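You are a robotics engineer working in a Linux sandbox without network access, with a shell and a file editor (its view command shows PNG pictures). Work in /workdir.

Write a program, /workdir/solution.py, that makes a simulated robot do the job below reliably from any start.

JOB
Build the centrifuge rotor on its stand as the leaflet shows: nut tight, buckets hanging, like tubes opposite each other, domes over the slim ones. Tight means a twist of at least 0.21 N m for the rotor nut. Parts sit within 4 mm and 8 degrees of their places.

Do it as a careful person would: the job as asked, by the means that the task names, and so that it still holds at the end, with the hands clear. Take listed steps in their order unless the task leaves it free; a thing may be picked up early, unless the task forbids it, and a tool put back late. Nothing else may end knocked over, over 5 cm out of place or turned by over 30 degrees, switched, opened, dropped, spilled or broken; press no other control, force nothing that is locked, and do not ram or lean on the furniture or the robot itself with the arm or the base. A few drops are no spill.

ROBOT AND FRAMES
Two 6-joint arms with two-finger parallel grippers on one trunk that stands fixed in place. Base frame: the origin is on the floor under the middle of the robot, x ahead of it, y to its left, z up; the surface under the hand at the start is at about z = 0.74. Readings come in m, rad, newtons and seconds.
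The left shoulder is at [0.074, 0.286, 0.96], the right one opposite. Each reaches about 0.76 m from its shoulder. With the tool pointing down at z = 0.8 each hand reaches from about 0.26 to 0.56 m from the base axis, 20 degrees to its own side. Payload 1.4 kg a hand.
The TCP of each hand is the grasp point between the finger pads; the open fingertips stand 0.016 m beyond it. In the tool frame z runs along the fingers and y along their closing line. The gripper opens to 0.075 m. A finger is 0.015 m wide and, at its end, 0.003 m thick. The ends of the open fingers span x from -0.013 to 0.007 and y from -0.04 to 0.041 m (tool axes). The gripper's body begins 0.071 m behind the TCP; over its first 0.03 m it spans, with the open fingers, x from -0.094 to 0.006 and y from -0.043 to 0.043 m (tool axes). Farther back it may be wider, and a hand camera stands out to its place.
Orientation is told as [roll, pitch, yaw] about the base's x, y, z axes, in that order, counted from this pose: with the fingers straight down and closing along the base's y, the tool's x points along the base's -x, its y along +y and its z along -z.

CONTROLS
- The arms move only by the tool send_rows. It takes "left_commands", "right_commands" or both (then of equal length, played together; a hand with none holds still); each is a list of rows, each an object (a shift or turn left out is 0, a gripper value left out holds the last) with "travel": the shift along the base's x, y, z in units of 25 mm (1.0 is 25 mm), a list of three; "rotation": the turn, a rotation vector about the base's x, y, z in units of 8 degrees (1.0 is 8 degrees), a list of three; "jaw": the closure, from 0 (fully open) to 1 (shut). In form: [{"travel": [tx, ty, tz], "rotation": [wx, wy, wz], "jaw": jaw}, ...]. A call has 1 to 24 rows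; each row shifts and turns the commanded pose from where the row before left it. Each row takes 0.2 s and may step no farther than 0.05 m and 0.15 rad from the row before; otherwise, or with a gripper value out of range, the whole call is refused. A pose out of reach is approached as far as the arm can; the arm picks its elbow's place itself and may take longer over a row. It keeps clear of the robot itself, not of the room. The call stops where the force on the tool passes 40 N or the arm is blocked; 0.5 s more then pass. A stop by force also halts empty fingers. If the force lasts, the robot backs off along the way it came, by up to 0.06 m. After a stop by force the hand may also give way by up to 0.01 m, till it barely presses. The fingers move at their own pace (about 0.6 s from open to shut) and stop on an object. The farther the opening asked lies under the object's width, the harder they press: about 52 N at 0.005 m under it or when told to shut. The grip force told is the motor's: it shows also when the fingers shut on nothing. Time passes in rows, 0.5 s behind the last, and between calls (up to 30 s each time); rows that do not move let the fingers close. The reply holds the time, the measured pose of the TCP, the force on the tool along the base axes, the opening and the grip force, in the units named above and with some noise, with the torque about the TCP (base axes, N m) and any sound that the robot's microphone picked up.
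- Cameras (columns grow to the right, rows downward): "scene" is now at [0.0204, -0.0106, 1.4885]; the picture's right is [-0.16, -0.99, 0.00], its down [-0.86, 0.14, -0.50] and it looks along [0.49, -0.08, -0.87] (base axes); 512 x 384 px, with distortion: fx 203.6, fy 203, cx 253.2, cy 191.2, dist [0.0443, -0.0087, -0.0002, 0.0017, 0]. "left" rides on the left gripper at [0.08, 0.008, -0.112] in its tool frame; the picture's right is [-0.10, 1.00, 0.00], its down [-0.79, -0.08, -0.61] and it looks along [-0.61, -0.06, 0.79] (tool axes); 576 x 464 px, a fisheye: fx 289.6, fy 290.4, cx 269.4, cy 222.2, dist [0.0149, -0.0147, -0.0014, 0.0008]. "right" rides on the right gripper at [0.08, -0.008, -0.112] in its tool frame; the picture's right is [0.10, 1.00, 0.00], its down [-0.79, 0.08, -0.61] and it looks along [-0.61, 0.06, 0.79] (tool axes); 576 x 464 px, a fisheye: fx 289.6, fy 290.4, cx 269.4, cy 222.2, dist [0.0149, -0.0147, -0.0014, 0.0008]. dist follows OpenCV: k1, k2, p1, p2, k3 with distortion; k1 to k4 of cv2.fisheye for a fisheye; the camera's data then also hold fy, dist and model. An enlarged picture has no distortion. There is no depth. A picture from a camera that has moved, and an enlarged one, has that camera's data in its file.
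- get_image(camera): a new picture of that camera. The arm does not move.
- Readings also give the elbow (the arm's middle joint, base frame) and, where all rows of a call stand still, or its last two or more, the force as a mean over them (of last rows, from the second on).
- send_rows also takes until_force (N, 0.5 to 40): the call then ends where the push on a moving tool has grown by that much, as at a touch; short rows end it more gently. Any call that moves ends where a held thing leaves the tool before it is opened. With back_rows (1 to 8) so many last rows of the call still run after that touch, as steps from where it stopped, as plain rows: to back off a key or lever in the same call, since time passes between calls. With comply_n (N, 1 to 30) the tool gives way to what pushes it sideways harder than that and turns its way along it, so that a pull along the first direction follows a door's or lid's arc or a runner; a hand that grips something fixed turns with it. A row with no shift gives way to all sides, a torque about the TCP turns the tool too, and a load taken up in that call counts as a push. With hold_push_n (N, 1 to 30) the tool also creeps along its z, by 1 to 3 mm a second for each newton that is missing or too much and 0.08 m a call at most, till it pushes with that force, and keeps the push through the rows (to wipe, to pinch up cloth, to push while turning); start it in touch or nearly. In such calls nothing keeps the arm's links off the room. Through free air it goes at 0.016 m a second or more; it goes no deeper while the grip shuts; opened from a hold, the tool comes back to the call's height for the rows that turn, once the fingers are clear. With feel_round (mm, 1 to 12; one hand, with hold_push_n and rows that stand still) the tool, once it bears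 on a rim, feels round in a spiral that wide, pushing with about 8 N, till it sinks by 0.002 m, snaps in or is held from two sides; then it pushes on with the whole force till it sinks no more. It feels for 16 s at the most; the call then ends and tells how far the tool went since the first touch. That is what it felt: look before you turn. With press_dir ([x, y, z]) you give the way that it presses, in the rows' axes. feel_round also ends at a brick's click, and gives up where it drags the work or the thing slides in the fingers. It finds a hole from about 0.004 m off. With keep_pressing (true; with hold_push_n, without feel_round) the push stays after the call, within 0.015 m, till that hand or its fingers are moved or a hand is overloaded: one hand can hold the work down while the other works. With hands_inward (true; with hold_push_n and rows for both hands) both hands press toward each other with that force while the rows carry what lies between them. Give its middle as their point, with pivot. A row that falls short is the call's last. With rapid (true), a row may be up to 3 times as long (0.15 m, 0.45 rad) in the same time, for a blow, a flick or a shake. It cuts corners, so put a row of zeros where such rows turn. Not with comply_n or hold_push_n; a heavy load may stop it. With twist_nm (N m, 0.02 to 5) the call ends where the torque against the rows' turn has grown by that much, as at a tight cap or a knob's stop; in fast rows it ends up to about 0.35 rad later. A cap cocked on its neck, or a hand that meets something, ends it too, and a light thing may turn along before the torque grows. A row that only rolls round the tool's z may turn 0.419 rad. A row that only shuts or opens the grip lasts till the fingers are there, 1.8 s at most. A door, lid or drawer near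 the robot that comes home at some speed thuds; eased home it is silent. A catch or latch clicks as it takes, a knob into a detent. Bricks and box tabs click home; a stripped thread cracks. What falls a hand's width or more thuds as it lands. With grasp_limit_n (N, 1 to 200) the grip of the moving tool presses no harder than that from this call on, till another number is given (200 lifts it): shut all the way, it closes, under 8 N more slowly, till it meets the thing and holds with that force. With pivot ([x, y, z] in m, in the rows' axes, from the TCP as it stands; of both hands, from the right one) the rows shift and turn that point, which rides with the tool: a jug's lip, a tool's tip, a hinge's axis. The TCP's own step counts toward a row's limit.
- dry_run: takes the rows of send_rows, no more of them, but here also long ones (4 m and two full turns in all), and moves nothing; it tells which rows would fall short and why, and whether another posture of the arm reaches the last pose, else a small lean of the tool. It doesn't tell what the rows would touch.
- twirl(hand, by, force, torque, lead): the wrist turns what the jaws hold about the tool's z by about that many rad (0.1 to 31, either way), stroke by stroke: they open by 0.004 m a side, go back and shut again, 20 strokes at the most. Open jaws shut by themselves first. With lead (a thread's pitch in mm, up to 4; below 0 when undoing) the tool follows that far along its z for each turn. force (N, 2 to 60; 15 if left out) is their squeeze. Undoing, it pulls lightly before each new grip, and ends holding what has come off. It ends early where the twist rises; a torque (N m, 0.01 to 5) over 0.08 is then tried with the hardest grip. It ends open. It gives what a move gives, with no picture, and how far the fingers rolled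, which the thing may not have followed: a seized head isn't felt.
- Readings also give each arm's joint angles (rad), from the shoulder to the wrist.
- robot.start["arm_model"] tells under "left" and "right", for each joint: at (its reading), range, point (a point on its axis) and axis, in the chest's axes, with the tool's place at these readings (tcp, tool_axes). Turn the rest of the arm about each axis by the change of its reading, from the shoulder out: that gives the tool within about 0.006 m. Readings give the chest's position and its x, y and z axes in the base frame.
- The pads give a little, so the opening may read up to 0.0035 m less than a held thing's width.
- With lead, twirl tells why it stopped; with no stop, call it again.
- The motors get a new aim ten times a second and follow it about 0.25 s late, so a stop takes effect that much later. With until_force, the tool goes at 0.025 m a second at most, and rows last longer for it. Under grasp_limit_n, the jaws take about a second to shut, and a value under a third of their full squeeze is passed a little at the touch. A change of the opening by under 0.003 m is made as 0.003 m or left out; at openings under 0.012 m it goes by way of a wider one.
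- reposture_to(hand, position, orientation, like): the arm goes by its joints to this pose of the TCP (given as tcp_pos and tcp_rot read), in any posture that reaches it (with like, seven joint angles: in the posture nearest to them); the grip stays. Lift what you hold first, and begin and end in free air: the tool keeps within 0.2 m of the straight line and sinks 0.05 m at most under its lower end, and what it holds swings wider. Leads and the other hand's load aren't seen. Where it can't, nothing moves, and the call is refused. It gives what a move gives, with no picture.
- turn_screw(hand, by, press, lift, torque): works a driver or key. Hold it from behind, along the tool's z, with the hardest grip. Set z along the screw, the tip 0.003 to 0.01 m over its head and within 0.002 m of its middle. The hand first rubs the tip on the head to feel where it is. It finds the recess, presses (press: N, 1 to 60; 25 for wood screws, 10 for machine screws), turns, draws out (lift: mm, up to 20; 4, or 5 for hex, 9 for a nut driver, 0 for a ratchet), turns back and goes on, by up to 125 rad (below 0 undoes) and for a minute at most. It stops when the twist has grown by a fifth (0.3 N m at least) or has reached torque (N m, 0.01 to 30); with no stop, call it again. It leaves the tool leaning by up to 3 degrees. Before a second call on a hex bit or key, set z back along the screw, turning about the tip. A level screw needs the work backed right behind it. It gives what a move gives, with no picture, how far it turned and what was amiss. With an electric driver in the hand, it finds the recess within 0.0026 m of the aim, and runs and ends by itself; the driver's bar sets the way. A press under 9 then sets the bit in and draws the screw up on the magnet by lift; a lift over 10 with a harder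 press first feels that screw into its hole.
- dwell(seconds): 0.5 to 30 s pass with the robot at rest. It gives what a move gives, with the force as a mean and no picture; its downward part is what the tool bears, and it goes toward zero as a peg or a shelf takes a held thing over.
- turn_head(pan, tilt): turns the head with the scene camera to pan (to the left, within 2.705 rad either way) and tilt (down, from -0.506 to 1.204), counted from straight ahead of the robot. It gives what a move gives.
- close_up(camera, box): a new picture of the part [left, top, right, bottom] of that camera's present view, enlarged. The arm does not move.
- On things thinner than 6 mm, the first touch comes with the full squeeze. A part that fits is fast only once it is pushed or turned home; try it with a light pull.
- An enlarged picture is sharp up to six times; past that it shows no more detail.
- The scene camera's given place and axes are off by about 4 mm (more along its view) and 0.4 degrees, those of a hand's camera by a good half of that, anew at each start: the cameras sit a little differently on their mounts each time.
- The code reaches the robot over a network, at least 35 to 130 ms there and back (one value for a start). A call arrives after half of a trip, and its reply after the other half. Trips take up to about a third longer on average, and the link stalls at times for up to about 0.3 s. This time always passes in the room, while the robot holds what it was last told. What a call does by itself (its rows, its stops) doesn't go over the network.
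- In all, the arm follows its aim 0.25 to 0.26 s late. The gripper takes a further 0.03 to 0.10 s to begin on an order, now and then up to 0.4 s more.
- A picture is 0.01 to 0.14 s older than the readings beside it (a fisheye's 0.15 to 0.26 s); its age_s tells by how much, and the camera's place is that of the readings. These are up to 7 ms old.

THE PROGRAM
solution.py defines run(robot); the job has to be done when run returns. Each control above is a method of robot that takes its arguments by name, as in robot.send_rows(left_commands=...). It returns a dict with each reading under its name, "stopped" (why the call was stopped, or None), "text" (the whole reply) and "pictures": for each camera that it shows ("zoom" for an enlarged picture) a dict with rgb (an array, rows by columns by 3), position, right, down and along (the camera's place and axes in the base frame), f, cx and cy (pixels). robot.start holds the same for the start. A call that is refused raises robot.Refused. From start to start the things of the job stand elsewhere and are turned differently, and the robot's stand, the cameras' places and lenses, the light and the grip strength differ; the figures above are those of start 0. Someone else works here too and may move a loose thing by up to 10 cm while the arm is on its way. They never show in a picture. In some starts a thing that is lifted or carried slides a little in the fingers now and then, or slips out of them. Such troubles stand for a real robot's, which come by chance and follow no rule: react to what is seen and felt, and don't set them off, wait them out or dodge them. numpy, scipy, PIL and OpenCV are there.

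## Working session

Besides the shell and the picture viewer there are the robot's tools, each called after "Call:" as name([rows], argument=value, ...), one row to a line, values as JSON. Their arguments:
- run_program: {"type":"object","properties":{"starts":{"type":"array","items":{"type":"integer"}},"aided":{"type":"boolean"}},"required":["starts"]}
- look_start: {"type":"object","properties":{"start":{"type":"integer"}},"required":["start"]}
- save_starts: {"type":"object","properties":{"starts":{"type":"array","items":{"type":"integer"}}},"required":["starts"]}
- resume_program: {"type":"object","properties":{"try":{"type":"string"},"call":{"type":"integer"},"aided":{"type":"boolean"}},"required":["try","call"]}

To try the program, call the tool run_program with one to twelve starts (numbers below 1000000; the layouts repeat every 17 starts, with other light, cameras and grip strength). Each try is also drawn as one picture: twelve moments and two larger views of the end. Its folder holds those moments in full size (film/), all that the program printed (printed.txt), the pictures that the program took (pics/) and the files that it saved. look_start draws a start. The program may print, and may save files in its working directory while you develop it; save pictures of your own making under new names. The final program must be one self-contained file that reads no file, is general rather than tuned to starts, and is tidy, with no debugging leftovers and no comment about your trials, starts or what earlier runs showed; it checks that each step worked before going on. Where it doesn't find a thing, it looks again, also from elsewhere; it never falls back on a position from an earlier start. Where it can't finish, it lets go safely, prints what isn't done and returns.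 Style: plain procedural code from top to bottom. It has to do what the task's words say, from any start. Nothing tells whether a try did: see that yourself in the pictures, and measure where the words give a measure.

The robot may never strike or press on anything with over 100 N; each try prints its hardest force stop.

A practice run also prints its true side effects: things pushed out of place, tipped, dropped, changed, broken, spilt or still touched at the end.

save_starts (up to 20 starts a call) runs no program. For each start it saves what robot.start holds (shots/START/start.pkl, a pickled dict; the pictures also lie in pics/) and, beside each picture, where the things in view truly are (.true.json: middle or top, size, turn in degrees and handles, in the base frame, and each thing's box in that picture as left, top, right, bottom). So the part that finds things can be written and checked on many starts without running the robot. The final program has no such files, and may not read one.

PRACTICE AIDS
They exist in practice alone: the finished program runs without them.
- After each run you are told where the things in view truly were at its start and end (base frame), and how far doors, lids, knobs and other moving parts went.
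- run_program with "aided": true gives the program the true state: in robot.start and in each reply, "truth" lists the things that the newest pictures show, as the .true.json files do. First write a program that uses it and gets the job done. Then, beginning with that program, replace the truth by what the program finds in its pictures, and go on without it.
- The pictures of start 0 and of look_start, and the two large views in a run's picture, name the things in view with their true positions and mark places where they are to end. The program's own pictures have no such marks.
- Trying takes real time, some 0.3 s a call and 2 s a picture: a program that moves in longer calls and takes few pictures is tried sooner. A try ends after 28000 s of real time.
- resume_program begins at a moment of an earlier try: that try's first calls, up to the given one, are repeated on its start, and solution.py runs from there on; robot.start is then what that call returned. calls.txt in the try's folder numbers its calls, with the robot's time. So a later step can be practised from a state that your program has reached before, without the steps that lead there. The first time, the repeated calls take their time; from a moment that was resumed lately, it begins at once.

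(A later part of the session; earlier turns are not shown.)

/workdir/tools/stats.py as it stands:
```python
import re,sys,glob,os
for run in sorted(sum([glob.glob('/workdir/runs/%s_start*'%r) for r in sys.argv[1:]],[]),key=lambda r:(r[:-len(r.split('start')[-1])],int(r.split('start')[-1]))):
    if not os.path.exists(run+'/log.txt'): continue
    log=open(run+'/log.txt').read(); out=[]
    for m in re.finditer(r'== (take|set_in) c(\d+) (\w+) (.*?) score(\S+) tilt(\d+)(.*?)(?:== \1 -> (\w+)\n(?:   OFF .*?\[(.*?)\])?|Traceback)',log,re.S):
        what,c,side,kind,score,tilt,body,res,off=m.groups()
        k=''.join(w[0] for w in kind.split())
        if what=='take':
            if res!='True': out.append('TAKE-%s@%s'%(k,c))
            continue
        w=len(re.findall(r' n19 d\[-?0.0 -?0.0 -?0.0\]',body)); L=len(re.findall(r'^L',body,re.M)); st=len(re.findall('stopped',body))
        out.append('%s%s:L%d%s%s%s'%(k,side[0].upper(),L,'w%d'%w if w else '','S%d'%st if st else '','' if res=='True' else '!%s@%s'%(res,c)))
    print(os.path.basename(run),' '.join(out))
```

Call:
run_program(starts=[200,201,202,203,204,205,206,207,208,209,210,211], aided=true)

```text
start 200: the program ran to its end; ended at 932 s after 612 calls; force stops 0; side effects: none; picture: runs/031_start200/film.png
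truly, at the start (base frame, m): rotor stand middle [0.508, -0.065, 0.804], turned -124.0 degrees; rotor yoke middle [0.378, 0.166, 0.755], turned -89.0 degrees; rotor bucket middle [0.589, 0.337, 0.784], turned -85.0 degrees; blue tube adapter middle [0.424, -0.192, 0.787], turned -103.0 degrees; wide spin tube middle [0.591, -0.221, 0.803], turned -94.0 degrees; rotor bucket middle [0.585, 0.261, 0.784], turned -93.0 degrees; yellow tube adapter middle [0.465, -0.351, 0.787], turned -100.0 degrees; slim spin tube middle [0.587, -0.279, 0.803], turned -94.0 degrees; aerosol dome middle [0.329, -0.153, 0.77], turned -94.0 degrees; rotor bucket middle [0.535, 0.177, 0.784], turned -82.0 degrees; blue tube adapter middle [0.449, -0.475, 0.787], turned -68.0 degrees; wide spin tube middle [0.583, -0.337, 0.803], turned -94.0 degrees; rotor bucket middle [0.537, 0.077, 0.784], turned -98.0 degrees; yellow tube adapter middle [0.496, -0.285, 0.787], turned -88.0 degrees; slim spin tube middle [0.58, -0.395, 0.803], turned -94.0 degrees; aerosol dome middle [0.346, -0.285, 0.77], turned -129.0 degrees
truly, at the end (base frame, m): rotor stand middle [0.508, -0.065, 0.804], turned -124.0 degrees; rotor yoke middle [0.508, -0.065, 0.84], turned -123.0 degrees; rotor bucket middle [0.467, -0.128, 0.814], turned -123.0 degrees; blue tube adapter middle [0.468, -0.127, 0.822], turned -98.0 degrees; wide spin tube middle [0.55, -0.003, 0.84], turned -73.0 degrees; rotor bucket middle [0.549, -0.004, 0.814], turned -124.0 degrees; yellow tube adapter middle [0.445, -0.023, 0.822], turned -95.0 degrees; slim spin tube middle [0.446, -0.023, 0.84], turned -59.0 degrees; aerosol dome middle [0.57, -0.107, 0.879], turned -107.0 degrees; rotor bucket middle [0.57, -0.107, 0.814],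 turned -33.0 degrees; blue tube adapter middle [0.55, -0.003, 0.822], turned -12.0 degrees; wide spin tube middle [0.468, -0.127, 0.84], turned -69.0 degrees; rotor bucket middle [0.445, -0.024, 0.814], turned -33.0 degrees; yellow tube adapter middle [0.57, -0.107, 0.822], turned -68.0 degrees; slim spin tube middle [0.57, -0.106, 0.84], turned -63.0 degrees; aerosol dome middle [0.445, -0.025, 0.879], turned -104.0 degrees
A yellow adapter has slipped out of the fingers.
A dome has slipped out of the fingers.
DONE

start 201: the program ran to its end; ended at 331 s after 200 calls; force stops 0; side effects: none; picture: runs/031_start201/film.png
truly, at the start (base frame, m): rotor stand middle [0.49, -0.045, 0.804], turned -76.0 degrees; rotor yoke middle [0.391, 0.175, 0.755], turned -90.0 degrees; rotor bucket middle [0.488, 0.386, 0.784], turned -63.0 degrees; blue tube adapter middle [0.46, -0.167, 0.787], turned -101.0 degrees; wide spin tube middle [0.536, -0.286, 0.803], turned -67.0 degrees; rotor bucket middle [0.542, 0.291, 0.784], turned -96.0 degrees; yellow tube adapter middle [0.437, -0.349, 0.787], turned -90.0 degrees; slim spin tube middle [0.559, -0.34, 0.803], turned -67.0 degrees; aerosol dome middle [0.319, -0.153, 0.77], turned -54.0 degrees; rotor bucket middle [0.589, 0.177, 0.784], turned -81.0 degrees; blue tube adapter middle [0.401, -0.448, 0.787], turned -94.0 degrees; wide spin tube middle [0.582, -0.393, 0.803], turned -67.0 degrees; rotor bucket middle [0.559, 0.085, 0.784], turned -68.0 degrees; yellow tube adapter middle [0.56, -0.16, 0.787], turned -77.0 degrees; slim spin tube middle [0.605, -0.446, 0.803], turned -67.0 degrees; aerosol dome middle [0.396, -0.268, 0.77], turned -105.0 degrees
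truly, at the end (base frame, m): rotor stand middle [0.49, -0.045, 0.804], turned -76.0 degrees; rotor yoke middle [0.49, -0.044, 0.84], turned -166.0 degrees; rotor bucket middle [0.488, 0.386, 0.784], turned -63.0 degrees; blue tube adapter middle [0.396, -0.18, 0.787], turned -96.0 degrees; wide spin tube middle [0.536, -0.286, 0.803], turned -67.0 degrees; rotor bucket middle [0.542, 0.291, 0.784], turned -96.0 degrees; yellow tube adapter middle [0.437, -0.349, 0.787], turned -90.0 degrees; slim spin tube middle [0.559, -0.34, 0.803], turned -67.0 degrees; aerosol dome middle [0.319, -0.153, 0.77], turned -54.0 degrees; rotor bucket middle [0.589, 0.177, 0.784], turned -81.0 degrees; blue tube adapter middle [0.399, -0.45, 0.787], turned -97.0 degrees; wide spin tube middle [0.582, -0.393, 0.803], turned -67.0 degrees; rotor bucket middle [0.559, 0.085, 0.784], turned -68.0 degrees; yellow tube adapter middle [0.493, -0.427, 0.787], turned -113.0 degrees; slim spin tube middle [0.605, -0.446, 0.803], turned -67.0 degrees; aerosol dome middle [0.396, -0.268, 0.77], turned -105.0 degrees
A nut has slipped out of the fingers.
FAIL fasten_nut Unfinished('a nut was not found')

start 202: the program ran to its end; ended at 824 s after 548 calls; force stops 0; side effects: none; picture: runs/031_start202/film.png
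truly, at the start (base frame, m): rotor stand middle [0.506, -0.093, 0.804], turned -110.0 degrees; rotor yoke middle [0.395, 0.176, 0.755], turned -85.0 degrees; rotor bucket middle [0.676, 0.278, 0.784], turned -59.0 degrees; blue tube adapter middle [0.337, -0.156, 0.787], turned -88.0 degrees; wide spin tube middle [0.553, -0.258, 0.803], turned -83.0 degrees; rotor bucket middle [0.556, 0.232, 0.784], turned -66.0 degrees; yellow tube adapter middle [0.474, -0.395, 0.787], turned -86.0 degrees; slim spin tube middle [0.56, -0.316, 0.803], turned -83.0 degrees; aerosol dome middle [0.309, -0.24, 0.77], turned -116.0 degrees; rotor bucket middle [0.56, 0.124, 0.784], turned -94.0 degrees; blue tube adapter middle [0.546, -0.501, 0.787], turned -87.0 degrees; wide spin tube middle [0.567, -0.373, 0.803], turned -83.0 degrees; rotor bucket middle [0.587, 0.041, 0.784], turned -109.0 degrees; yellow tube adapter middle [0.46, -0.323, 0.787], turned -108.0 degrees; slim spin tube middle [0.574, -0.431, 0.803], turned -83.0 degrees; aerosol dome middle [0.34, -0.349, 0.77], turned -81.0 degrees
truly, at the end (base frame, m): rotor stand middle [0.506, -0.093, 0.804], turned -110.0 degrees; rotor yoke middle [0.506, -0.093, 0.84], turned -109.0 degrees; rotor bucket middle [0.531, -0.022, 0.814], turned -109.0 degrees; blue tube adapter middle [0.481, -0.163, 0.822], turned -104.0 degrees; wide spin tube middle [0.481, -0.163, 0.84], turned -73.0 degrees; rotor bucket middle [0.577, -0.117, 0.814], turned -19.0 degrees; yellow tube adapter middle [0.577, -0.116, 0.822], turned -51.0 degrees; slim spin tube middle [0.436, -0.068, 0.84], turned -47.0 degrees; aerosol dome middle [0.435, -0.07, 0.879], turned -105.0 degrees; rotor bucket middle [0.435, -0.069, 0.814], turned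 161.0 degrees; blue tube adapter middle [0.531, -0.021, 0.822], turned -32.0 degrees; wide spin tube middle [0.531, -0.021, 0.84], turned -43.0 degrees; rotor bucket middle [0.481, -0.163, 0.814], turned -109.0 degrees; yellow tube adapter middle [0.435, -0.069, 0.822], turned -73.0 degrees; slim spin tube middle [0.578, -0.116, 0.84], turned -50.0 degrees; aerosol dome middle [0.577, -0.116, 0.879], turned -52.0 degrees
A bucket has slipped out of the fingers.
A dome has slipped out of the fingers.
DONE

start 203: the program ran to its end; ended at 1195 s after 803 calls; force stops 0; side effects: none; picture: runs/031_start203/film.png
truly, at the start (base frame, m): rotor stand middle [0.488, -0.024, 0.804], turned -76.0 degrees; rotor yoke middle [0.412, 0.213, 0.755], turned -83.0 degrees; rotor bucket middle [0.572, 0.361, 0.784], turned -96.0 degrees; blue tube adapter middle [0.52, -0.176, 0.787], turned -87.0 degrees; wide spin tube middle [0.57, -0.276, 0.803], turned -91.0 degrees; rotor bucket middle [0.581, 0.267, 0.784], turned -88.0 degrees; yellow tube adapter middle [0.464, -0.346, 0.787], turned -101.0 degrees; slim spin tube middle [0.568, -0.334, 0.803], turned -91.0 degrees; aerosol dome middle [0.348, -0.196, 0.77], turned -73.0 degrees; rotor bucket middle [0.585, 0.196, 0.784], turned -94.0 degrees; blue tube adapter middle [0.44, -0.472, 0.787], turned -83.0 degrees; wide spin tube middle [0.567, -0.392, 0.803], turned -91.0 degrees; rotor bucket middle [0.573, 0.102, 0.784], turned -95.0 degrees; yellow tube adapter middle [0.434, -0.28, 0.787], turned -100.0 degrees; slim spin tube middle [0.566, -0.45, 0.803], turned -91.0 degrees; aerosol dome middle [0.347, -0.282, 0.77], turned -79.0 degrees
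truly, at the end (base frame, m): rotor stand middle [0.488, -0.024, 0.804], turned -76.0 degrees; rotor yoke middle [0.488, -0.024, 0.84], turned -76.0 degrees; rotor bucket middle [0.56, -0.006, 0.814], turned -166.0 degrees; blue tube adapter middle [0.416, -0.042, 0.822], turned -68.0 degrees; wide spin tube middle [0.416, -0.042, 0.84], turned -15.0 degrees; rotor bucket middle [0.469, 0.049, 0.814], turned -76.0 degrees; yellow tube adapter middle [0.469, 0.05, 0.822], turned -57.0 degrees; slim spin tube middle [0.507, -0.095, 0.84], turned -61.0 degrees; aerosol dome middle [0.468, 0.05, 0.879], turned -53.0 degrees; rotor bucket middle [0.416, -0.043, 0.814], turned -166.0 degrees; blue tube adapter middle [0.452, -0.427, 0.761], turned 64.0 degrees; wide spin tube middle [0.556, -0.01, 0.834], turned -51.0 degrees; rotor bucket middle [0.507, -0.096, 0.814], turned -76.0 degrees; yellow tube adapter middle [0.507, -0.095, 0.822], turned -79.0 degrees; slim spin tube middle [0.469, 0.051, 0.84], turned -32.0 degrees; aerosol dome middle [0.507, -0.095, 0.879], turned -59.0 degrees
A wide tube has slipped out of the fingers.
A dome has slipped out of the fingers.
DONE

start 204: the program ran to its end; ended at 1021 s after 675 calls; force stops 0; side effects: none; picture: runs/031_start204/film.png
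truly, at the start (base frame, m): rotor stand middle [0.485, -0.025, 0.804], turned -75.0 degrees; rotor yoke middle [0.391, 0.235, 0.755], turned -115.0 degrees; rotor bucket middle [0.66, 0.364, 0.784], turned -120.0 degrees; blue tube adapter middle [0.452, -0.164, 0.787], turned -77.0 degrees; wide spin tube middle [0.57, -0.194, 0.803], turned -90.0 degrees; rotor bucket middle [0.628, 0.271, 0.784], turned -71.0 degrees; yellow tube adapter middle [0.457, -0.355, 0.787], turned -83.0 degrees; slim spin tube middle [0.57, -0.252, 0.803], turned -90.0 degrees; aerosol dome middle [0.344, -0.126, 0.77], turned -54.0 degrees; rotor bucket middle [0.575, 0.184, 0.784], turned -85.0 degrees; blue tube adapter middle [0.359, -0.448, 0.787], turned -124.0 degrees; wide spin tube middle [0.569, -0.31, 0.803], turned -90.0 degrees; rotor bucket middle [0.598, 0.105, 0.784], turned -92.0 degrees; yellow tube adapter middle [0.424, -0.282, 0.787], turned -92.0 degrees; slim spin tube middle [0.569, -0.368, 0.803], turned -90.0 degrees; aerosol dome middle [0.308, -0.282, 0.77], turned -98.0 degrees
truly, at the end (base frame, m): rotor stand middle [0.485, -0.025, 0.804], turned -75.0 degrees; rotor yoke middle [0.485, -0.026, 0.84], turned -163.0 degrees; rotor bucket middle [0.508, -0.097, 0.814], turned -73.0 degrees; blue tube adapter middle [0.414, -0.046, 0.822], turned 39.0 degrees; wide spin tube middle [0.556, -0.004, 0.84], turned -58.0 degrees; rotor bucket middle [0.557, -0.005, 0.814], turned -163.0 degrees; yellow tube adapter middle [0.464, 0.045, 0.822], turned -32.0 degrees; slim spin tube middle [0.507, -0.097, 0.84], turned -72.0 degrees; aerosol dome middle [0.464, 0.045, 0.879], turned -48.0 degrees; rotor bucket middle [0.463, 0.045, 0.814], turned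 -73.0 degrees; blue tube adapter middle [0.556, -0.005, 0.822], turned -62.0 degrees; wide spin tube middle [0.414, -0.046, 0.84], turned -55.0 degrees; rotor bucket middle [0.414, -0.047, 0.814], turned -163.0 degrees; yellow tube adapter middle [0.507, -0.097, 0.822], turned -73.0 degrees; slim spin tube middle [0.465, 0.045, 0.84], turned -42.0 degrees; aerosol dome middle [0.508, -0.098, 0.879], turned -85.0 degrees
A blue adapter has slipped out of the fingers.
A wide tube has slipped out of the fingers.
A dome has slipped out of the fingers.
DONE

start 205: the program ran to its end; ended at 1023 s after 646 calls; force stops 0; side effects: none; picture: runs/031_start205/film.png
truly, at the start (base frame, m): rotor stand middle [0.471, -0.087, 0.804], turned -86.0 degrees; rotor yoke middle [0.378, 0.234, 0.755], turned -72.0 degrees; rotor bucket middle [0.606, 0.347, 0.784], turned -99.0 degrees; blue tube adapter middle [0.49, -0.202, 0.787], turned -85.0 degrees; wide spin tube middle [0.608, -0.197, 0.803], turned -93.0 degrees; rotor bucket middle [0.562, 0.263, 0.784], turned -81.0 degrees; yellow tube adapter middle [0.491, -0.361, 0.787], turned -100.0 degrees; slim spin tube middle [0.605, -0.255, 0.803], turned -93.0 degrees; aerosol dome middle [0.333, -0.19, 0.77], turned -69.0 degrees; rotor bucket middle [0.577, 0.184, 0.784], turned -96.0 degrees; blue tube adapter middle [0.33, -0.453, 0.787], turned -70.0 degrees; wide spin tube middle [0.601, -0.313, 0.803], turned -93.0 degrees; rotor bucket middle [0.568, 0.071, 0.784], turned -79.0 degrees; yellow tube adapter middle [0.446, -0.294, 0.787], turned -99.0 degrees; slim spin tube middle [0.598, -0.371, 0.803], turned -93.0 degrees; aerosol dome middle [0.366, -0.3, 0.77], turned -108.0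 degrees
truly, at the end (base frame, m): rotor stand middle [0.471, -0.087, 0.804], turned -86.0 degrees; rotor yoke middle [0.47, -0.087, 0.84], turned -85.0 degrees; rotor bucket middle [0.546, -0.079, 0.814], turned -175.0 degrees; blue tube adapter middle [0.397, -0.092, 0.822], turned -52.0 degrees; wide spin tube middle [0.547, -0.079, 0.84], turned -78.0 degrees; rotor bucket middle [0.396, -0.092, 0.814], turned -175.0 degrees; yellow tube adapter middle [0.465, -0.012, 0.822], turned -55.0 degrees; slim spin tube middle [0.466, -0.012, 0.84], turned -65.0 degrees; aerosol dome middle [0.477, -0.161, 0.879], turned -100.0 degrees; rotor bucket middle [0.465, -0.012, 0.814], turned -85.0 degrees; blue tube adapter middle [0.546, -0.079, 0.822], turned -14.0 degrees; wide spin tube middle [0.397, -0.091, 0.84], turned -58.0 degrees; rotor bucket middle [0.477, -0.161, 0.814], turned -85.0 degrees; yellow tube adapter middle [0.477, -0.161, 0.822], turned -84.0 degrees; slim spin tube middle [0.478, -0.161, 0.84], turned -69.0 degrees; aerosol dome middle [0.464, -0.012, 0.879], turned -73.0 degrees
A blue adapter has slipped out of the fingers.
A dome has slipped out of the fingers.
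DONE

start 206: the program ran to its end; ended at 1012 s after 665 calls; force stops 0; side effects: none; picture: runs/031_start206/film.png
truly, at the start (base frame, m): rotor stand middle [0.469, -0.076, 0.804], turned -82.0 degrees; rotor yoke middle [0.377, 0.189, 0.755], turned -96.0 degrees; rotor bucket middle [0.487, 0.355, 0.784], turned -101.0 degrees; blue tube adapter middle [0.545, -0.192, 0.787], turned -68.0 degrees; wide spin tube middle [0.576, -0.275, 0.803], turned -77.0 degrees; rotor bucket middle [0.594, 0.274, 0.784], turned -122.0 degrees; yellow tube adapter middle [0.478, -0.354, 0.787], turned -86.0 degrees; slim spin tube middle [0.589, -0.331, 0.803], turned -77.0 degrees; aerosol dome middle [0.312, -0.167, 0.77], turned -107.0 degrees; rotor bucket middle [0.562, 0.185, 0.784], turned -86.0 degrees; blue tube adapter middle [0.387, -0.461, 0.787], turned -68.0 degrees; wide spin tube middle [0.602, -0.388, 0.803], turned -77.0 degrees; rotor bucket middle [0.57, 0.1, 0.784], turned -111.0 degrees; yellow tube adapter middle [0.488, -0.283, 0.787], turned -83.0 degrees; slim spin tube middle [0.616, -0.444, 0.803], turned -77.0 degrees; aerosol dome middle [0.405, -0.293, 0.77], turned -96.0 degrees
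truly, at the end (base frame, m): rotor stand middle [0.469, -0.076, 0.804], turned -82.0 degrees; rotor yoke middle [0.469, -0.076, 0.84], turned -81.0 degrees; rotor bucket middle [0.457, -0.001, 0.814], turned -81.0 degrees; blue tube adapter middle [0.542, -0.065, 0.822], turned -27.0 degrees; wide spin tube middle [0.396, -0.087, 0.84], turned -47.0 degrees; rotor bucket middle [0.543, -0.064, 0.814], turned -171.0 degrees; yellow tube adapter middle [0.48, -0.15, 0.822], turned -128.0 degrees; slim spin tube middle [0.481, -0.15, 0.84], turned -52.0 degrees; aerosol dome middle [0.48, -0.151, 0.879], turned -118.0 degrees; rotor bucket middle [0.395, -0.088, 0.814], turned -172.0 degrees; blue tube adapter middle [0.395, -0.087, 0.822], turned 45.0 degrees; wide spin tube middle [0.542, -0.065, 0.84], turned -42.0 degrees; rotor bucket middle [0.48, -0.151, 0.814], turned -81.0 degrees; yellow tube adapter middle [0.456, -0.001, 0.822], turned -54.0 degrees; slim spin tube middle [0.456, -0.001, 0.84], turned -26.0 degrees; aerosol dome middle [0.457, -0.001, 0.879], turned -62.0 degrees
A yellow adapter has slipped out of the fingers.
A blue adapter has slipped out of the fingers.
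DONE

start 207: the program ran to its end; ended at 551 s after 355 calls; force stops 0; side effects: none; picture: runs/031_start207/film.png
truly, at the start (base frame, m): rotor stand middle [0.473, -0.048, 0.804], turned -122.0 degrees; rotor yoke middle [0.365, 0.222, 0.755], turned -85.0 degrees; rotor bucket middle [0.556, 0.343, 0.784], turned -94.0 degrees; blue tube adapter middle [0.429, -0.175, 0.787], turned -96.0 degrees; wide spin tube middle [0.539, -0.252, 0.803], turned -74.0 degrees; rotor bucket middle [0.658, 0.269, 0.784], turned -58.0 degrees; yellow tube adapter middle [0.447, -0.358, 0.787], turned -88.0 degrees; slim spin tube middle [0.555, -0.308, 0.803], turned -74.0 degrees; aerosol dome middle [0.346, -0.192, 0.77], turned -100.0 degrees; rotor bucket middle [0.539, 0.197, 0.784], turned -79.0 degrees; blue tube adapter middle [0.43, -0.44, 0.787], turned -67.0 degrees; wide spin tube middle [0.571, -0.364, 0.803], turned -74.0 degrees; rotor bucket middle [0.581, 0.1, 0.784], turned -111.0 degrees; yellow tube adapter middle [0.429, -0.267, 0.787], turned -89.0 degrees; slim spin tube middle [0.587, -0.419, 0.803], turned -74.0 degrees; aerosol dome middle [0.328, -0.31, 0.77], turned -91.0 degrees
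truly, at the end (base frame, m): rotor stand middle [0.473, -0.048, 0.804], turned -122.0 degrees; rotor yoke middle [0.472, -0.048, 0.84], turned -123.0 degrees; rotor bucket middle [0.409, -0.008, 0.814], turned 147.0 degrees; blue tube adapter middle [0.432, -0.113, 0.822], turned -96.0 degrees; wide spin tube middle [0.54, -0.254, 0.803], turned -74.0 degrees; rotor bucket middle [0.432, -0.112, 0.814], turned -123.0 degrees; yellow tube adapter middle [0.535, -0.089, 0.822], turned -53.0 degrees; slim spin tube middle [0.555, -0.308, 0.803], turned -74.0 degrees; aerosol dome middle [0.346, -0.192, 0.77], turned -100.0 degrees; rotor bucket middle [0.535, -0.089, 0.814], turned -33.0 degrees; blue tube adapter middle [0.57, -0.15, 0.761], turned -113.0 degrees; wide spin tube middle [0.571, -0.364, 0.803], turned -74.0 degrees; rotor bucket middle [0.514, 0.014, 0.814], turned -122.0 degrees; yellow tube adapter middle [0.409, -0.008, 0.822], turned -54.0 degrees; slim spin tube middle [0.587, -0.419, 0.803], turned -74.0 degrees; aerosol dome middle [0.328, -0.31, 0.77], turned -91.0 degrees
A blue adapter has slipped out of the fingers.
FAIL insert_adapters error("OpenCV(4.12.0) /io/opencv/modules/imgproc/src/imgwarp.cpp:1703: error: (-215:Assertion failed) !_map1.empty() in function 'remap'\n")

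start 208: the program ran to its end; ended at 751 s after 395 calls; force stops 0; side effects: none; picture: runs/031_start208/film.png
truly, at the start (base frame, m): rotor stand middle [0.474, -0.09, 0.804], turned -118.0 degrees; rotor yoke middle [0.393, 0.125, 0.755], turned -98.0 degrees; rotor bucket middle [0.538, 0.305, 0.784], turned -95.0 degrees; blue tube adapter middle [0.328, -0.132, 0.787], turned -77.0 degrees; wide spin tube middle [0.543, -0.28, 0.803], turned -91.0 degrees; rotor bucket middle [0.66, 0.231, 0.784], turned -60.0 degrees; yellow tube adapter middle [0.453, -0.401, 0.787], turned -91.0 degrees; slim spin tube middle [0.542, -0.338, 0.803], turned -91.0 degrees; aerosol dome middle [0.306, -0.25, 0.77], turned -79.0 degrees; rotor bucket middle [0.577, 0.14, 0.784], turned -86.0 degrees; blue tube adapter middle [0.34, -0.511, 0.787], turned -82.0 degrees; wide spin tube middle [0.54, -0.396, 0.803], turned -91.0 degrees; rotor bucket middle [0.566, 0.04, 0.784], turned -85.0 degrees; yellow tube adapter middle [0.446, -0.324, 0.787], turned -84.0 degrees; slim spin tube middle [0.539, -0.454, 0.803], turned -91.0 degrees; aerosol dome middle [0.304, -0.344, 0.77], turned -79.0 degrees
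truly, at the end (base frame, m): rotor stand middle [0.474, -0.09, 0.804], turned -118.0 degrees; rotor yoke middle [0.474, -0.09, 0.84], turned -117.0 degrees; rotor bucket middle [0.508, -0.023, 0.814], turned -117.0 degrees; blue tube adapter middle [0.328, -0.132, 0.787], turned -77.0 degrees; wide spin tube middle [0.543, -0.28, 0.803], turned -91.0 degrees; rotor bucket middle [0.633, 0.022, 0.765], turned -19.0 degrees; yellow tube adapter middle [0.453, -0.401, 0.787], turned -91.0 degrees; slim spin tube middle [0.542, -0.338, 0.803], turned -91.0 degrees; aerosol dome middle [0.306, -0.25, 0.77], turned -79.0 degrees; rotor bucket middle [0.441, -0.157, 0.814], turned -117.0 degrees; blue tube adapter middle [0.34, -0.511, 0.787], turned -82.0 degrees; wide spin tube middle [0.54, -0.396, 0.803], turned -91.0 degrees; rotor bucket middle [0.541, -0.123, 0.814], turned -26.0 degrees; yellow tube adapter middle [0.446, -0.324, 0.787], turned -84.0 degrees; slim spin tube middle [0.539, -0.454, 0.803], turned -91.0 degrees; aerosol dome middle [0.304, -0.344, 0.77], turned -79.0 degrees
A bucket has slipped out of the fingers.
FAIL hang_buckets Unfinished('a bucket could not be put into its place')

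start 209: the program ran to its end; ended at 977 s after 628 calls; force stops 0; side effects: none; picture: runs/031_start209/film.png
truly, at the start (base frame, m): rotor stand middle [0.469, -0.065, 0.804], turned -117.0 degrees; rotor yoke middle [0.387, 0.174, 0.755], turned -86.0 degrees; rotor bucket middle [0.56, 0.385, 0.784], turned -127.0 degrees; blue tube adapter middle [0.427, -0.201, 0.787], turned -84.0 degrees; wide spin tube middle [0.546, -0.235, 0.803], turned -84.0 degrees; rotor bucket middle [0.663, 0.272, 0.784], turned -82.0 degrees; yellow tube adapter middle [0.438, -0.352, 0.787], turned -115.0 degrees; slim spin tube middle [0.552, -0.293, 0.803], turned -84.0 degrees; aerosol dome middle [0.335, -0.127, 0.77], turned -69.0 degrees; rotor bucket middle [0.541, 0.184, 0.784], turned -88.0 degrees; blue tube adapter middle [0.451, -0.453, 0.787], turned -80.0 degrees; wide spin tube middle [0.558, -0.35, 0.803], turned -84.0 degrees; rotor bucket middle [0.551, 0.107, 0.784], turned -99.0 degrees; yellow tube adapter middle [0.444, -0.275, 0.787], turned -84.0 degrees; slim spin tube middle [0.563, -0.408, 0.803], turned -84.0 degrees; aerosol dome middle [0.308, -0.265, 0.77], turned -58.0 degrees
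truly, at the end (base frame, m): rotor stand middle [0.469, -0.065, 0.804], turned -117.0 degrees; rotor yoke middle [0.469, -0.065, 0.84], turned -115.0 degrees; rotor bucket middle [0.537, -0.098, 0.814], turned 155.0 degrees; blue tube adapter middle [0.437, -0.133, 0.822], turned -132.0 degrees; wide spin tube middle [0.437, -0.133, 0.84], turned 150.0 degrees; rotor bucket middle [0.438, -0.133, 0.814], turned -115.0 degrees; yellow tube adapter middle [0.4, -0.034, 0.822], turned -67.0 degrees; slim spin tube middle [0.4, -0.034, 0.84], turned -46.0 degrees; aerosol dome middle [0.537, -0.098, 0.879], turned -74.0 degrees; rotor bucket middle [0.4, -0.034, 0.814], turned 155.0 degrees; blue tube adapter middle [0.502, 0.003, 0.822], turned -25.0 degrees; wide spin tube middle [0.503, 0.003, 0.84], turned -44.0 degrees; rotor bucket middle [0.501, 0.003, 0.814], turned -115.0 degrees; yellow tube adapter middle [0.538, -0.097, 0.822], turned -64.0 degrees; slim spin tube middle [0.538, -0.097, 0.84], turned -44.0 degrees; aerosol dome middle [0.399, -0.035, 0.879], turned -61.0 degrees
A blue adapter has slipped out of the fingers.
A wide tube has slipped out of the fingers.
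DONE

start 210: the program ran to its end; ended at 1653 s after 954 calls; force stops 0; side effects: none; picture: runs/031_start210/film.png
truly, at the start (base frame, m): rotor stand middle [0.502, -0.03, 0.804], turned -117.0 degrees; rotor yoke middle [0.362, 0.18, 0.755], turned -88.0 degrees; rotor bucket middle [0.636, 0.356, 0.784], turned -119.0 degrees; blue tube adapter middle [0.453, -0.163, 0.787], turned -67.0 degrees; wide spin tube middle [0.566, -0.221, 0.803], turned -85.0 degrees; rotor bucket middle [0.498, 0.331, 0.784], turned -117.0 degrees; yellow tube adapter middle [0.484, -0.351, 0.787], turned -97.0 degrees; slim spin tube middle [0.571, -0.278, 0.803], turned -85.0 degrees; aerosol dome middle [0.334, -0.129, 0.77], turned -102.0 degrees; rotor bucket middle [0.57, 0.231, 0.784], turned -96.0 degrees; blue tube adapter middle [0.407, -0.469, 0.787], turned -106.0 degrees; wide spin tube middle [0.576, -0.336, 0.803], turned -85.0 degrees; rotor bucket middle [0.55, 0.152, 0.784], turned -100.0 degrees; yellow tube adapter middle [0.432, -0.287, 0.787], turned -95.0 degrees; slim spin tube middle [0.581, -0.394, 0.803], turned -85.0 degrees; aerosol dome middle [0.331, -0.282, 0.77], turned -116.0 degrees
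truly, at the end (base frame, m): rotor stand middle [0.502, -0.029, 0.804], turned -117.0 degrees; rotor yoke middle [0.503, -0.029, 0.84], turned -118.0 degrees; rotor bucket middle [0.569, -0.063, 0.814], turned 152.0 degrees; blue tube adapter middle [0.538, 0.036, 0.822], turned -53.0 degrees; wide spin tube middle [0.468, -0.093, 0.84], turned -66.0 degrees; rotor bucket middle [0.436, 0.006, 0.814], turned 151.0 degrees; yellow tube adapter middle [0.569, -0.063, 0.822], turned -63.0 degrees; slim spin tube middle [0.57, -0.063, 0.84], turned -61.0 degrees; aerosol dome middle [0.298, -0.1, 0.77], turned -119.0 degrees; rotor bucket middle [0.467, -0.094, 0.814], turned -118.0 degrees; blue tube adapter middle [0.467, -0.094, 0.822], turned -51.0 degrees; wide spin tube middle [0.538, 0.036, 0.84], turned -45.0 degrees; rotor bucket middle [0.539, 0.036, 0.814], turned -118.0 degrees; yellow tube adapter middle [0.435, 0.005, 0.822], turned 140.0 degrees; slim spin tube middle [0.56, -0.071, 0.75], turned 158.0 degrees; aerosol dome middle [0.331, -0.282, 0.77], turned -116.0 degrees
A yellow adapter has slipped out of the fingers.
A slim tube has slipped out of the fingers.
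FAIL insert_tubes Unfinished('a slim tube was not found')

start 211: the program ran to its end; ended at 1468 s after 904 calls; force stops 0; side effects: none; picture: runs/031_start211/film.png
truly, at the start (base frame, m): rotor stand middle [0.494, -0.083, 0.804], turned -93.0 degrees; rotor yoke middle [0.384, 0.178, 0.755], turned -107.0 degrees; rotor bucket middle [0.51, 0.345, 0.784], turned -108.0 degrees; blue tube adapter middle [0.458, -0.235, 0.787], turned -85.0 degrees; wide spin tube middle [0.609, -0.21, 0.803], turned -90.0 degrees; rotor bucket middle [0.636, 0.277, 0.784], turned -75.0 degrees; yellow tube adapter middle [0.427, -0.352, 0.787], turned -108.0 degrees; slim spin tube middle [0.608, -0.268, 0.803], turned -90.0 degrees; aerosol dome middle [0.341, -0.208, 0.77], turned -88.0 degrees; rotor bucket middle [0.585, 0.2, 0.784], turned -90.0 degrees; blue tube adapter middle [0.558, -0.46, 0.787], turned -78.0 degrees; wide spin tube middle [0.608, -0.326, 0.803], turned -90.0 degrees; rotor bucket middle [0.595, 0.085, 0.784], turned -85.0 degrees; yellow tube adapter middle [0.332, -0.14, 0.787], turned -85.0 degrees; slim spin tube middle [0.608, -0.384, 0.803], turned -90.0 degrees; aerosol dome middle [0.323, -0.309, 0.77], turned -115.0 degrees
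truly, at the end (base frame, m): rotor stand middle [0.494, -0.083, 0.804], turned -93.0 degrees; rotor yoke middle [0.494, -0.083, 0.84], turned -93.0 degrees; rotor bucket middle [0.42, -0.08, 0.814], turned 177.0 degrees; blue tube adapter middle [0.42, -0.079, 0.822], turned -65.0 degrees; wide spin tube middle [0.57, -0.086, 0.84], turned -80.0 degrees; rotor bucket middle [0.569, -0.087, 0.814], turned 177.0 degrees; yellow tube adapter middle [0.498, -0.008, 0.822], turned -63.0 degrees; slim spin tube middle [0.499, -0.008, 0.84], turned -61.0 degrees; aerosol dome middle [0.341, -0.208, 0.77], turned -88.0 degrees; rotor bucket middle [0.498, -0.008, 0.814], turned -93.0 degrees; blue tube adapter middle [0.57, -0.086, 0.822], turned -37.0 degrees; wide spin tube middle [0.421, -0.079, 0.84], turned -56.0 degrees; rotor bucket middle [0.49, -0.158, 0.814], turned -92.0 degrees; yellow tube adapter middle [0.491, -0.159, 0.822], turned -95.0 degrees; slim spin tube middle [0.555, -0.022, 0.796], turned -73.0 degrees; aerosol dome middle [0.323, -0.309, 0.77], turned -115.0 degrees
A slim tube has slipped out of the fingers.
FAIL insert_tubes Unfinished('a slim tube could not be put into its place')
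```

```bash
cd /workdir && python tools/stats.py 031; grep -n "== \|####\|OFF" runs/031_start203/log.txt | cut -c1-170 | sed -n 1,200p | grep -n -i "adapter\|####\|DROP"; tail -60 runs/031_start207/log.txt | grep -A25 Traceback
```

```text
031_start200 yL:L4 nR:L6 bL:L5 bL:L5 bL:L4 bL:L5 baR:L4 yaR:L4 yaR:L0!False@267 yaR:L4 yaR:L5 yaR:L4 baR:L4 wtR:L5 stR:L4 stR:L5 wtR:L5 dR:L6w1 dR:L0!False@570 dR:L4
031_start201 baR:L5 yaR:L4 TAKE-y@75 yL:L4 nR:L0!False@124
031_start202 yL:L6 nR:L4 bL:L0!False@89 bL:L4 bL:L4 bL:L4 bL:L5 baR:L4 yaR:L4 yaR:L4 baR:L5 stR:L4 wtR:L4 stR:L4 wtR:L5 dR:L4 dR:L0!False@505 dR:L5
031_start203 yL:L4 nR:L4 bL:L6 bL:L4 bL:L5 bL:L5 baR:L5!False@234 yaR:L4 baR:L26!False@292 yaR:L4 baR:L6 wtR:L6!False@460 wtR:L14 stR:L5 stR:L8w1 wtR:L0!False@658 wtR:L5 wtR:L4 dR:L4 dR:L0!False@766 dR:L4
031_start204 yL:L4 nR:L5 bL:L5 bL:L6 bL:L4 bL:L4 baR:L0!False@222 baR:L5!False@246 baR:L4 baR:L6 yaR:L5 yaR:L5 baR:L4 wtR:L0S2!False@440 wtR:L7 stR:L5 stR:L4 wtR:L4 dR:L4 dR:L0!False@628 dR:L6
031_start205 baR:L4 yL:L4 nR:L4 bL:L5 bL:L4 bL:L4 bL:L5 baL:L0!False@249 yaR:L5 baR:L5 yaR:L4 baL:L5!False@373 baL:L4 baL:L4 wtR:L4 stR:L4 stR:L4 wtR:L4 dR:L4 dR:L0!False@608 dR:L4
031_start206 yL:L5 nR:L8w1 bL:L5 bL:L5 bL:L4 bL:L5 baR:L4 yaR:L4 yaR:L0!False@293 yaR:L4 yaR:L5 yaR:L5 baR:L0!False@398 baR:L4 baR:L6!False@447 baR:L4 wtR:L5 stR:L4 stR:L4 wtR:L4 dR:L4 dR:L5
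031_start207 baR:L5 yL:L4 nR:L4 bL:L4 bL:L4 bL:L5 bL:L4 baL:L4 baR:L0!False@272 yaR:L6 yaR:L4 TAKE-ba@343
031_start208 yL:L4S2 nR:L4 bL:L0!False@82 bL:L6 bL:L4 bL:L4 TAKE-b@243 TAKE-b@282 TAKE-b@321 TAKE-b@343 TAKE-b@382
031_start209 yL:L5 nR:L4 bL:L7w1 bL:L4 bL:L4 bL:L4 baR:L5 yaR:L6 yaR:L5 baR:L0!False@337 baR:L4 wtR:L6 stR:L4 stR:L6 wtR:L0!False@485 wtR:L4 wtR:L7 dR:L4 dR:L5w2
031_start210 yL:L5 nR:L4 bL:L6 bL:L4 bL:L4 bL:L4 baR:L4 yaR:L4 yaR:L0!False@278 yaR:L9!False@300 yaR:L9!False@361 yaR:L9!False@426 yaR:L4 yaR:L4 baR:L4 wtR:L4 stR:L0!False@600 stR:L7 wtR:L4
031_start211 yL:L6 nR:L7w1 bL:L5 bL:L4 bL:L4 bL:L5 baR:L4 yaR:L4 yaR:L5 baR:L4 wtR:L5!False@347 wtR:L6!False@381 wtR:L5!False@415 wtR:L6!False@448 wtR:L5!False@480 wtR:L5 stR:L0!False@544 stR:L6 wtR:L4 TAKE-st@885 TAKE-st@889 TAKE-st@893 TAKE-st@899
1:2:#### survey
2:22:#### mount_yoke
8:63:#### fasten_nut
14:101:#### hang_buckets
35:289:#### insert_adapters
36:290:== take c219 right blue adapter score1.27 tilt43 take15 put30 seat [561.6 -15.1 773.9] axis [0.0 0.0 1.0]
38:307:== set_in c234 right blue adapter score1.27 tilt43 take15 put30 seat [561.0 -15.5 774.3] axis [0.0 0.0 1.0]
40:336:   OFF blue adapter [0.3 0.2 0.1] match 0.9154929577464789
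41:339:== take c258 right yellow adapter score1.32 tilt35 take-5 put40 seat [472.5 44.6 774.5] axis [0.0 0.0 1.0]
43:349:== set_in c266 right yellow adapter score1.32 tilt35 take-5 put40 seat [472.4 44.5 774.5] axis [0.0 0.0 1.0]
45:371:   OFF yellow adapter [0.7 0.2 0.1] match 0.9
46:374:== take c283 right blue adapter score0.71 tilt39 take-25 put20 seat [561.0 -15.5 774.4] axis [0.0 0.0 1.0]
48:385:== set_in c292 right blue adapter score0.71 tilt39 take-25 put20 seat [561.0 -15.5 774.4] axis [0.0 0.0 1.0]
50:503:   OFF blue adapter [484.0 -31.2 0.0] match 0.225
51:511:== take c389 right yellow adapter score1.37 tilt27 take5 put25 seat [503.4 -102.5 774.9] axis [0.0 0.0 1.0]
53:521:== set_in c397 right yellow adapter score1.37 tilt27 take5 put25 seat [503.1 -102.9 774.9] axis [0.0 0.0 1.0]
55:545:   OFF yellow adapter [0.4 0.4 0.2] match 0.9333333333333333
56:548:== take c416 right blue adapter score0.63 tilt43 take30 put35 seat [414.8 -45.9 775.2] axis [0.0 0.0 1.0]
58:560:== set_in c426 right blue adapter score0.63 tilt43 take30 put35 seat [415.0 -45.6 775.1] axis [0.0 0.0 1.0]
60:593:   OFF blue adapter [0.5 -0.1 0.1] match 0.9436619718309859
61:596:#### insert_tubes
85:863:== DROP wide tube row 15 of 22
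98:966:#### put_on_domes
107:1010:== DROP dome row 10 of 21
115:1053:#### check_rotor
Traceback (most recent call last):
  File "solution.py", line 27, in run
    checkpoint(); log('#### '+step.__name__); step()
                                              ~~~~^^
  File "/workdir/main.py", line 1765, in insert_adapters
    fill([make_seat(kinds[(k - farthest) % 2], bucket, 88, [0, 0, -82.7], entry=83, release=4)
    ~~~~^^^^^^^^^^^^^^^^^^^^^^^^^^^^^^^^^^^^^^^^^^^^^^^^^^^^^^^^^^^^^^^^^^^^^^^^^^^^^^^^^^^^^^
  File "/workdir/main.py", line 1608, in fill
    recover(toppled)
    ~~~~~~~^^^^^^^^^
  File "/workdir/main.py", line 1582, in recover
    if take(plan):
       ~~~~^^^^^^
  File "/workdir/tools/hook.py", line 55, in g
    M.world['plan']=plan; r=f(plan); log('== %s -> %s'%(name,r))
                            ~^^^^^^
  File "/workdir/main.py", line 1383, in take
    review(side)
    ~~~~~~^^^^^^
  File "/workdir/main.py", line 1308, in review
    identify(look(side, spot, 0.12), kind, ways_to_rest(kind, eye, spot), (10, 2, 5, 12))
    ~~~~~~~~^^^^^^^^^^^^^^^^^^^^^^^^^^^^^^^^^^^^^^^^^^^^^^^^^^^^^^^^^^^^^^^^^^^^^^^^^^^^^
  File "/workdir/main.py", line 835, in identify
    fit(picture, [thing])
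```

```bash
cd /workdir && for r in 203 204 205 206 210 211; do echo $r; grep -A1 "set_in -> False" runs/031_start$r/log.txt | grep OFF; done; sed -n 307,340p runs/031_start203/log.txt | cut -c1-200; tail -30 runs/031_start207/log.txt | head -0; grep -A45 Traceback runs/031_start207/log.txt | tail -22
```

```text
203
   OFF blue adapter [0.3 0.2 0.1] match 0.9154929577464789
   OFF blue adapter [484.0 -31.2 0.0] match 0.225
   OFF wide tube [1.8 -3.9 2.5] match 0.75
   OFF wide tube [16.0 120.4 0.9] match None
   OFF dome [81.1 79.4 0.7] match None
204
   OFF blue adapter [75.0 138.0 1.8] match None
   OFF blue adapter [6.6 0.6 0.2] match 0.9548872180451128
   OFF wide tube [192.4 84.9 1.2] match None
   OFF dome [194.4 -43.9 0.7] match None
205
   OFF blue adapter [56.6 114.4 1.9] match None
   OFF blue adapter [0.0 0.0 0.0] match 0.12037037037037036
   OFF dome [70.7 75.6 0.7] match None
206
   OFF yellow adapter [104.0 111.3 1.4] match None
   OFF blue adapter [208.8 49.4 0.8] match None
   OFF blue adapter [4.8 -0.5 2.7] match 0.7959183673469388
210
   OFF yellow adapter [145.9 112.4 1.6] match None
   OFF yellow adapter [138.1 22.6 89.6] match 0.9754098360655737
   OFF yellow adapter [139.0 22.6 89.7] match 0.9754098360655737
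   OFF yellow adapter [137.4 21.8 89.8] match 0.9504132231404959
   OFF slim tube [36.6 118.3 1.1] match None
211
   OFF wide tube [1.1 0.2 1.2] match 0.8846153846153846
   OFF wide tube [0.4 -0.1 0.8] match 0.8589743589743589
   OFF wide tube [0.5 0.0 0.6] match 0.8461538461538461
   OFF wide tube [0.5 0.1 0.5] match 0.8974358974358975
   OFF wide tube [0.9 0.2 0.2] match 0.9102564102564102
   OFF slim tube [61.7 141.6 0.2] match None
== set_in c234 right blue adapter score1.27 tilt43 take15 put30 seat [561.0 -15.5 774.3] axis [0.0 0.0 1.0]
  c235 t376 r n8 d[0.5 -0.3 139.1] r[-0.0 0.0 0.0] -> [500.0 -186.0 967.6] F[0.3 -0.9 -1.2] T[0.02 0.00 -0.03] w40.8  
  c236 t378 r n4 d[4.1 1.9 9.4] r[0.2 -0.8 0.1] -> [504.5 -184.3 979.6] F[-1.2 0.4 -0.7] T[0.03 0.00 0.03] w40.8  
  c237 t381 r n13 d[41.6 165.6 2.6] r[0.2 0.1 15.0] -> [555.6 -21.4 986.3] F[0.3 -0.1 0.0] T[-0.04 0.04 0.00] w40.8  
  c238 t382 r n4 d[-4.2 1.2 -10.0] r[-0.1 0.3 0.3] -> [551.0 -19.2 973.3] F[1.2 0.6 0.0] T[0.01 0.03 0.01] w40.8  
  c239 t384 r n4 d[0.5 -0.8 3.0] r[0.3 -0.6 -0.2] -> [551.2 -20.4 974.8] F[1.2 1.4 0.8] T[0.00 0.02 -0.01] w40.8  
L240 r f406 corr[0.0 -0.2 -0.9 0.1 0.1 0.0] bl4:88 nu9:94 yo14:89 bu15:94 bu16:72
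     held blue adapter at [560.8 -15.6 923.3] lean[0.1 0.0] yaw15.1 inhand[-5.6 -0.5 9.8 43.9 0.5] ([0.561, -0.007, 0.924], -72.0, 0)
  c241 t386 r n4 d[-0.1 0.2 -10.7] r[0.0 -0.1 -0.1] -> [550.2 -21.3 963.7] F[1.1 0.2 -0.2] T[-0.01 0.03 -0.02] w40.8  
  c242 t387 r n4 d[1.0 1.0 -0.5] r[0.0 -0.2 -0.1] -> [550.2 -20.4 964.0] F[-0.2 -0.4 -0.2] T[0.03 0.04 0.01] w40.8  
  c243 t388 r n4 d[1.0 0.1 -0.8] r[0.1 0.0 -0.1] -> [550.8 -20.0 965.1] F[-1.8 -0.9 -0.9] T[0.00 0.00 0.05] w40.8  
L244 r f422 corr[0.6 -0.3 0.1 0.1 0.0 0.1] bl4:86 nu9:91 yo14:89 bu15:86 bu16:79
     held blue adapter at [561.2 -15.2 914.6] lean[-0.1 0.0] yaw15.1 inhand[-5.6 -0.5 10.0 43.9 0.5] ([0.561, -0.007, 0.916], -72.0, 0)
  c245 t390 r n4 d[-0.4 0.1 -8.0] r[0.0 0.1 -0.1] -> [553.1 -19.2 961.9] F[0.9 0.1 -0.7] T[0.00 0.03 0.01] w40.8  
  c246 t392 r n5 d[-2.0 -1.1 -7.9] r[-0.3 0.6 -0.2] -> [551.4 -20.5 952.6] F[0.0 -0.1 -0.2] T[-0.04 0.03 0.00] w40.8  
  c247 t393 r n4 d[-0.0 0.0 -8.0] r[0.0 -0.0 -0.0] -> [550.9 -20.5 945.5] F[0.7 0.8 -0.4] T[-0.01 0.01 0.04] w40.8  
  c248 t395 r n4 d[-0.0 0.0 -8.0] r[0.0 -0.0 -0.0] -> [551.6 -20.4 938.2] F[1.1 0.7 -1.2] T[0.00 0.02 0.02] w40.8  
  c249 t397 r n6 d[-0.0 0.1 -24.0] r[0.0 -0.0 -0.0] -> [550.6 -20.9 914.5] F[0.5 0.3 0.5] T[-0.01 0.00 -0.01] w40.8  
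  c250 t398 r n6 d[-0.0 0.1 -24.0] r[0.0 -0.0 -0.0] -> [551.6 -20.0 890.1] F[0.5 0.3 0.1] T[-0.03 0.03 0.00] w40.8  
  c251 t400 r n4 d[-0.0 0.0 -6.0] r[0.0 -0.0 -0.0] -> [551.4 -19.8 883.1] F[-1.3 -0.8 -0.3] T[0.00 0.05 0.02] w40.8  
  c252 t401 r n4 d[-0.0 0.0 -7.0] r[0.0 -0.0 -0.0] -> [551.5 -20.1 876.8] F[0.1 -0.3 -0.7] T[-0.03 0.05 0.02] w40.8  
L253 r f505 corr[-0.2 -0.0 0.9 0.0 -0.1 0.0] bl4:89 nu9:95 yo14:86 bu16:70 bu18:100
     held blue adapter at [561.0 -15.0 827.2] lean[-0.3 0.1] yaw14.7 inhand[-5.5 -0.2 9.7 43.8 0.6] ([0.561, -0.007, 0.828], -73.0, 0)
  c254 t403 r n1 d[0.0 0.0 0.0] r[0.0 0.0 0.0] -> [552.2 -19.1 878.4] F[-0.9 -0.5 -0.2] T[0.04 0.02 0.00] w57.6  
  c255 t404 r n5 d[0.1 -0.2 40.0] r[-0.0 0.0 0.0] -> [553.1 -19.5 911.8] F[0.6 -0.4 -1.3] T[0.00 -0.02 -0.03] w57.6  
L256 r f487 corr[-0.2 0.5 -0.1 0.1 -0.0 0.0] bl4:94 nu9:96 yo14:86 bu16:77 bu18:100
  c257 t407 r n5 d[0.1 -0.2 30.0] r[-0.0 0.0 0.0] -> [552.7 -19.6 942.7] F[-0.8 -0.9 0.3] T[-0.03 -0.05 -0.04] w57.6  
L258 r f542 corr[0.1 0.3 -0.1 0.0 0.0 0.0] bl4:91 nu9:94 yo14:88 bu16:76
== set_in -> False
   OFF blue adapter [0.3 0.2 0.1] match 0.9154929577464789
   blue adapter   est [561.0 -15.6 821.7] lean[0.1 0.0] yaw 14.7 | ([0.562, -0.007, 0.822], -73.0, 0, [0.775, 0.87])
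   bucket         est [560.3 -14.8 812.7] lean[0.9 -0.6] yaw 12.3 | ([0.561, -0.007, 0.814], -165.0, 0, [0.77, 0.858])
== take c258 right yellow adapter score1.32 tilt35 take-5 put40 seat [472.5 44.6 774.5] axis [0.0 0.0 1.0]
  c259 t412 r n15 d[-100.1 -332.6 -48.3] r[-2.9 8.4 -34.5] -> [443.9 -347.3 901.6] F[0.7 0.3 0.0] T[0.01 0.00 -0.06] w57.6  
  File "/workdir/main.py", line 835, in identify
    fit(picture, [thing])
    ~~~^^^^^^^^^^^^^^^^^^
  File "/workdir/main.py", line 606, in fit
    views = in_view(picture, things)
  File "/workdir/main.py", line 594, in in_view
    views = [(thing, visible_edges(picture, thing)) for thing in things if thing['hand'] in (None, picture['side'])]
                     ~~~~~~~~~~~~~^^^^^^^^^^^^^^^^
  File "/workdir/main.py", line 508, in visible_edges
    shown = lookup(picture['free'], pixels[None])[0] > 0.9
            ~~~~~~^^^^^^^^^^^^^^^^^^^^^^^^^^^^^^^
  File "/workdir/main.py", line 428, in lookup
    return cv2.remap(image, pixels.astype(np.float32), None, cv2.INTER_LINEAR)
           ~~~~~~~~~^^^^^^^^^^^^^^^^^^^^^^^^^^^^^^^^^^^^^^^^^^^^^^^^^^^^^^^^^^
cv2.error: OpenCV(4.12.0) /io/opencv/modules/imgproc/src/imgwarp.cpp:1703: error: (-215:Assertion failed) !_map1.empty() in function 'remap'


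  c353 t547 r n1 d[0.0 0.0 0.0] r[0.0 0.0 0.0] -> [557.3 -155.1 902.0] F[0.3 -0.5 -1.0] T[-0.05 -0.01 0.01] w70.0  
  c354 t547 r n5 d[0.2 -0.0 33.2] r[0.0 -0.0 -0.0] -> [561.2 -154.4 928.1] F[-1.6 -0.6 0.9] T[0.00 -0.05 -0.01] w70.0  right hand out of reach, approached as far as the arm can: row 1 (row 1: the arm can't take that pose from this posture; short by 0.009 m and 0.0 rad)
  c355 t551 r n17 d[-287.3 -287.5 97.1] r[7.1 16.3 22.7] -> [251.9 -450.6 1002.4] F[-0.5 1.0 -2.0] T[0.00 0.01 -0.04] w75.0  
   stand          est [477.5 -55.4 804.7] lean[0.0 0.1] yaw 55.0 | ([0.473, -0.048, 0.804], -122.0, 0, [0.74, 0.869])
   blue adapter   est [433.1 -118.1 822.5] lean[-0.2 -0.2] yaw 0.2 | ([0.432, -0.113, 0.822], -96.0, 0, [0.775, 0.87])
```

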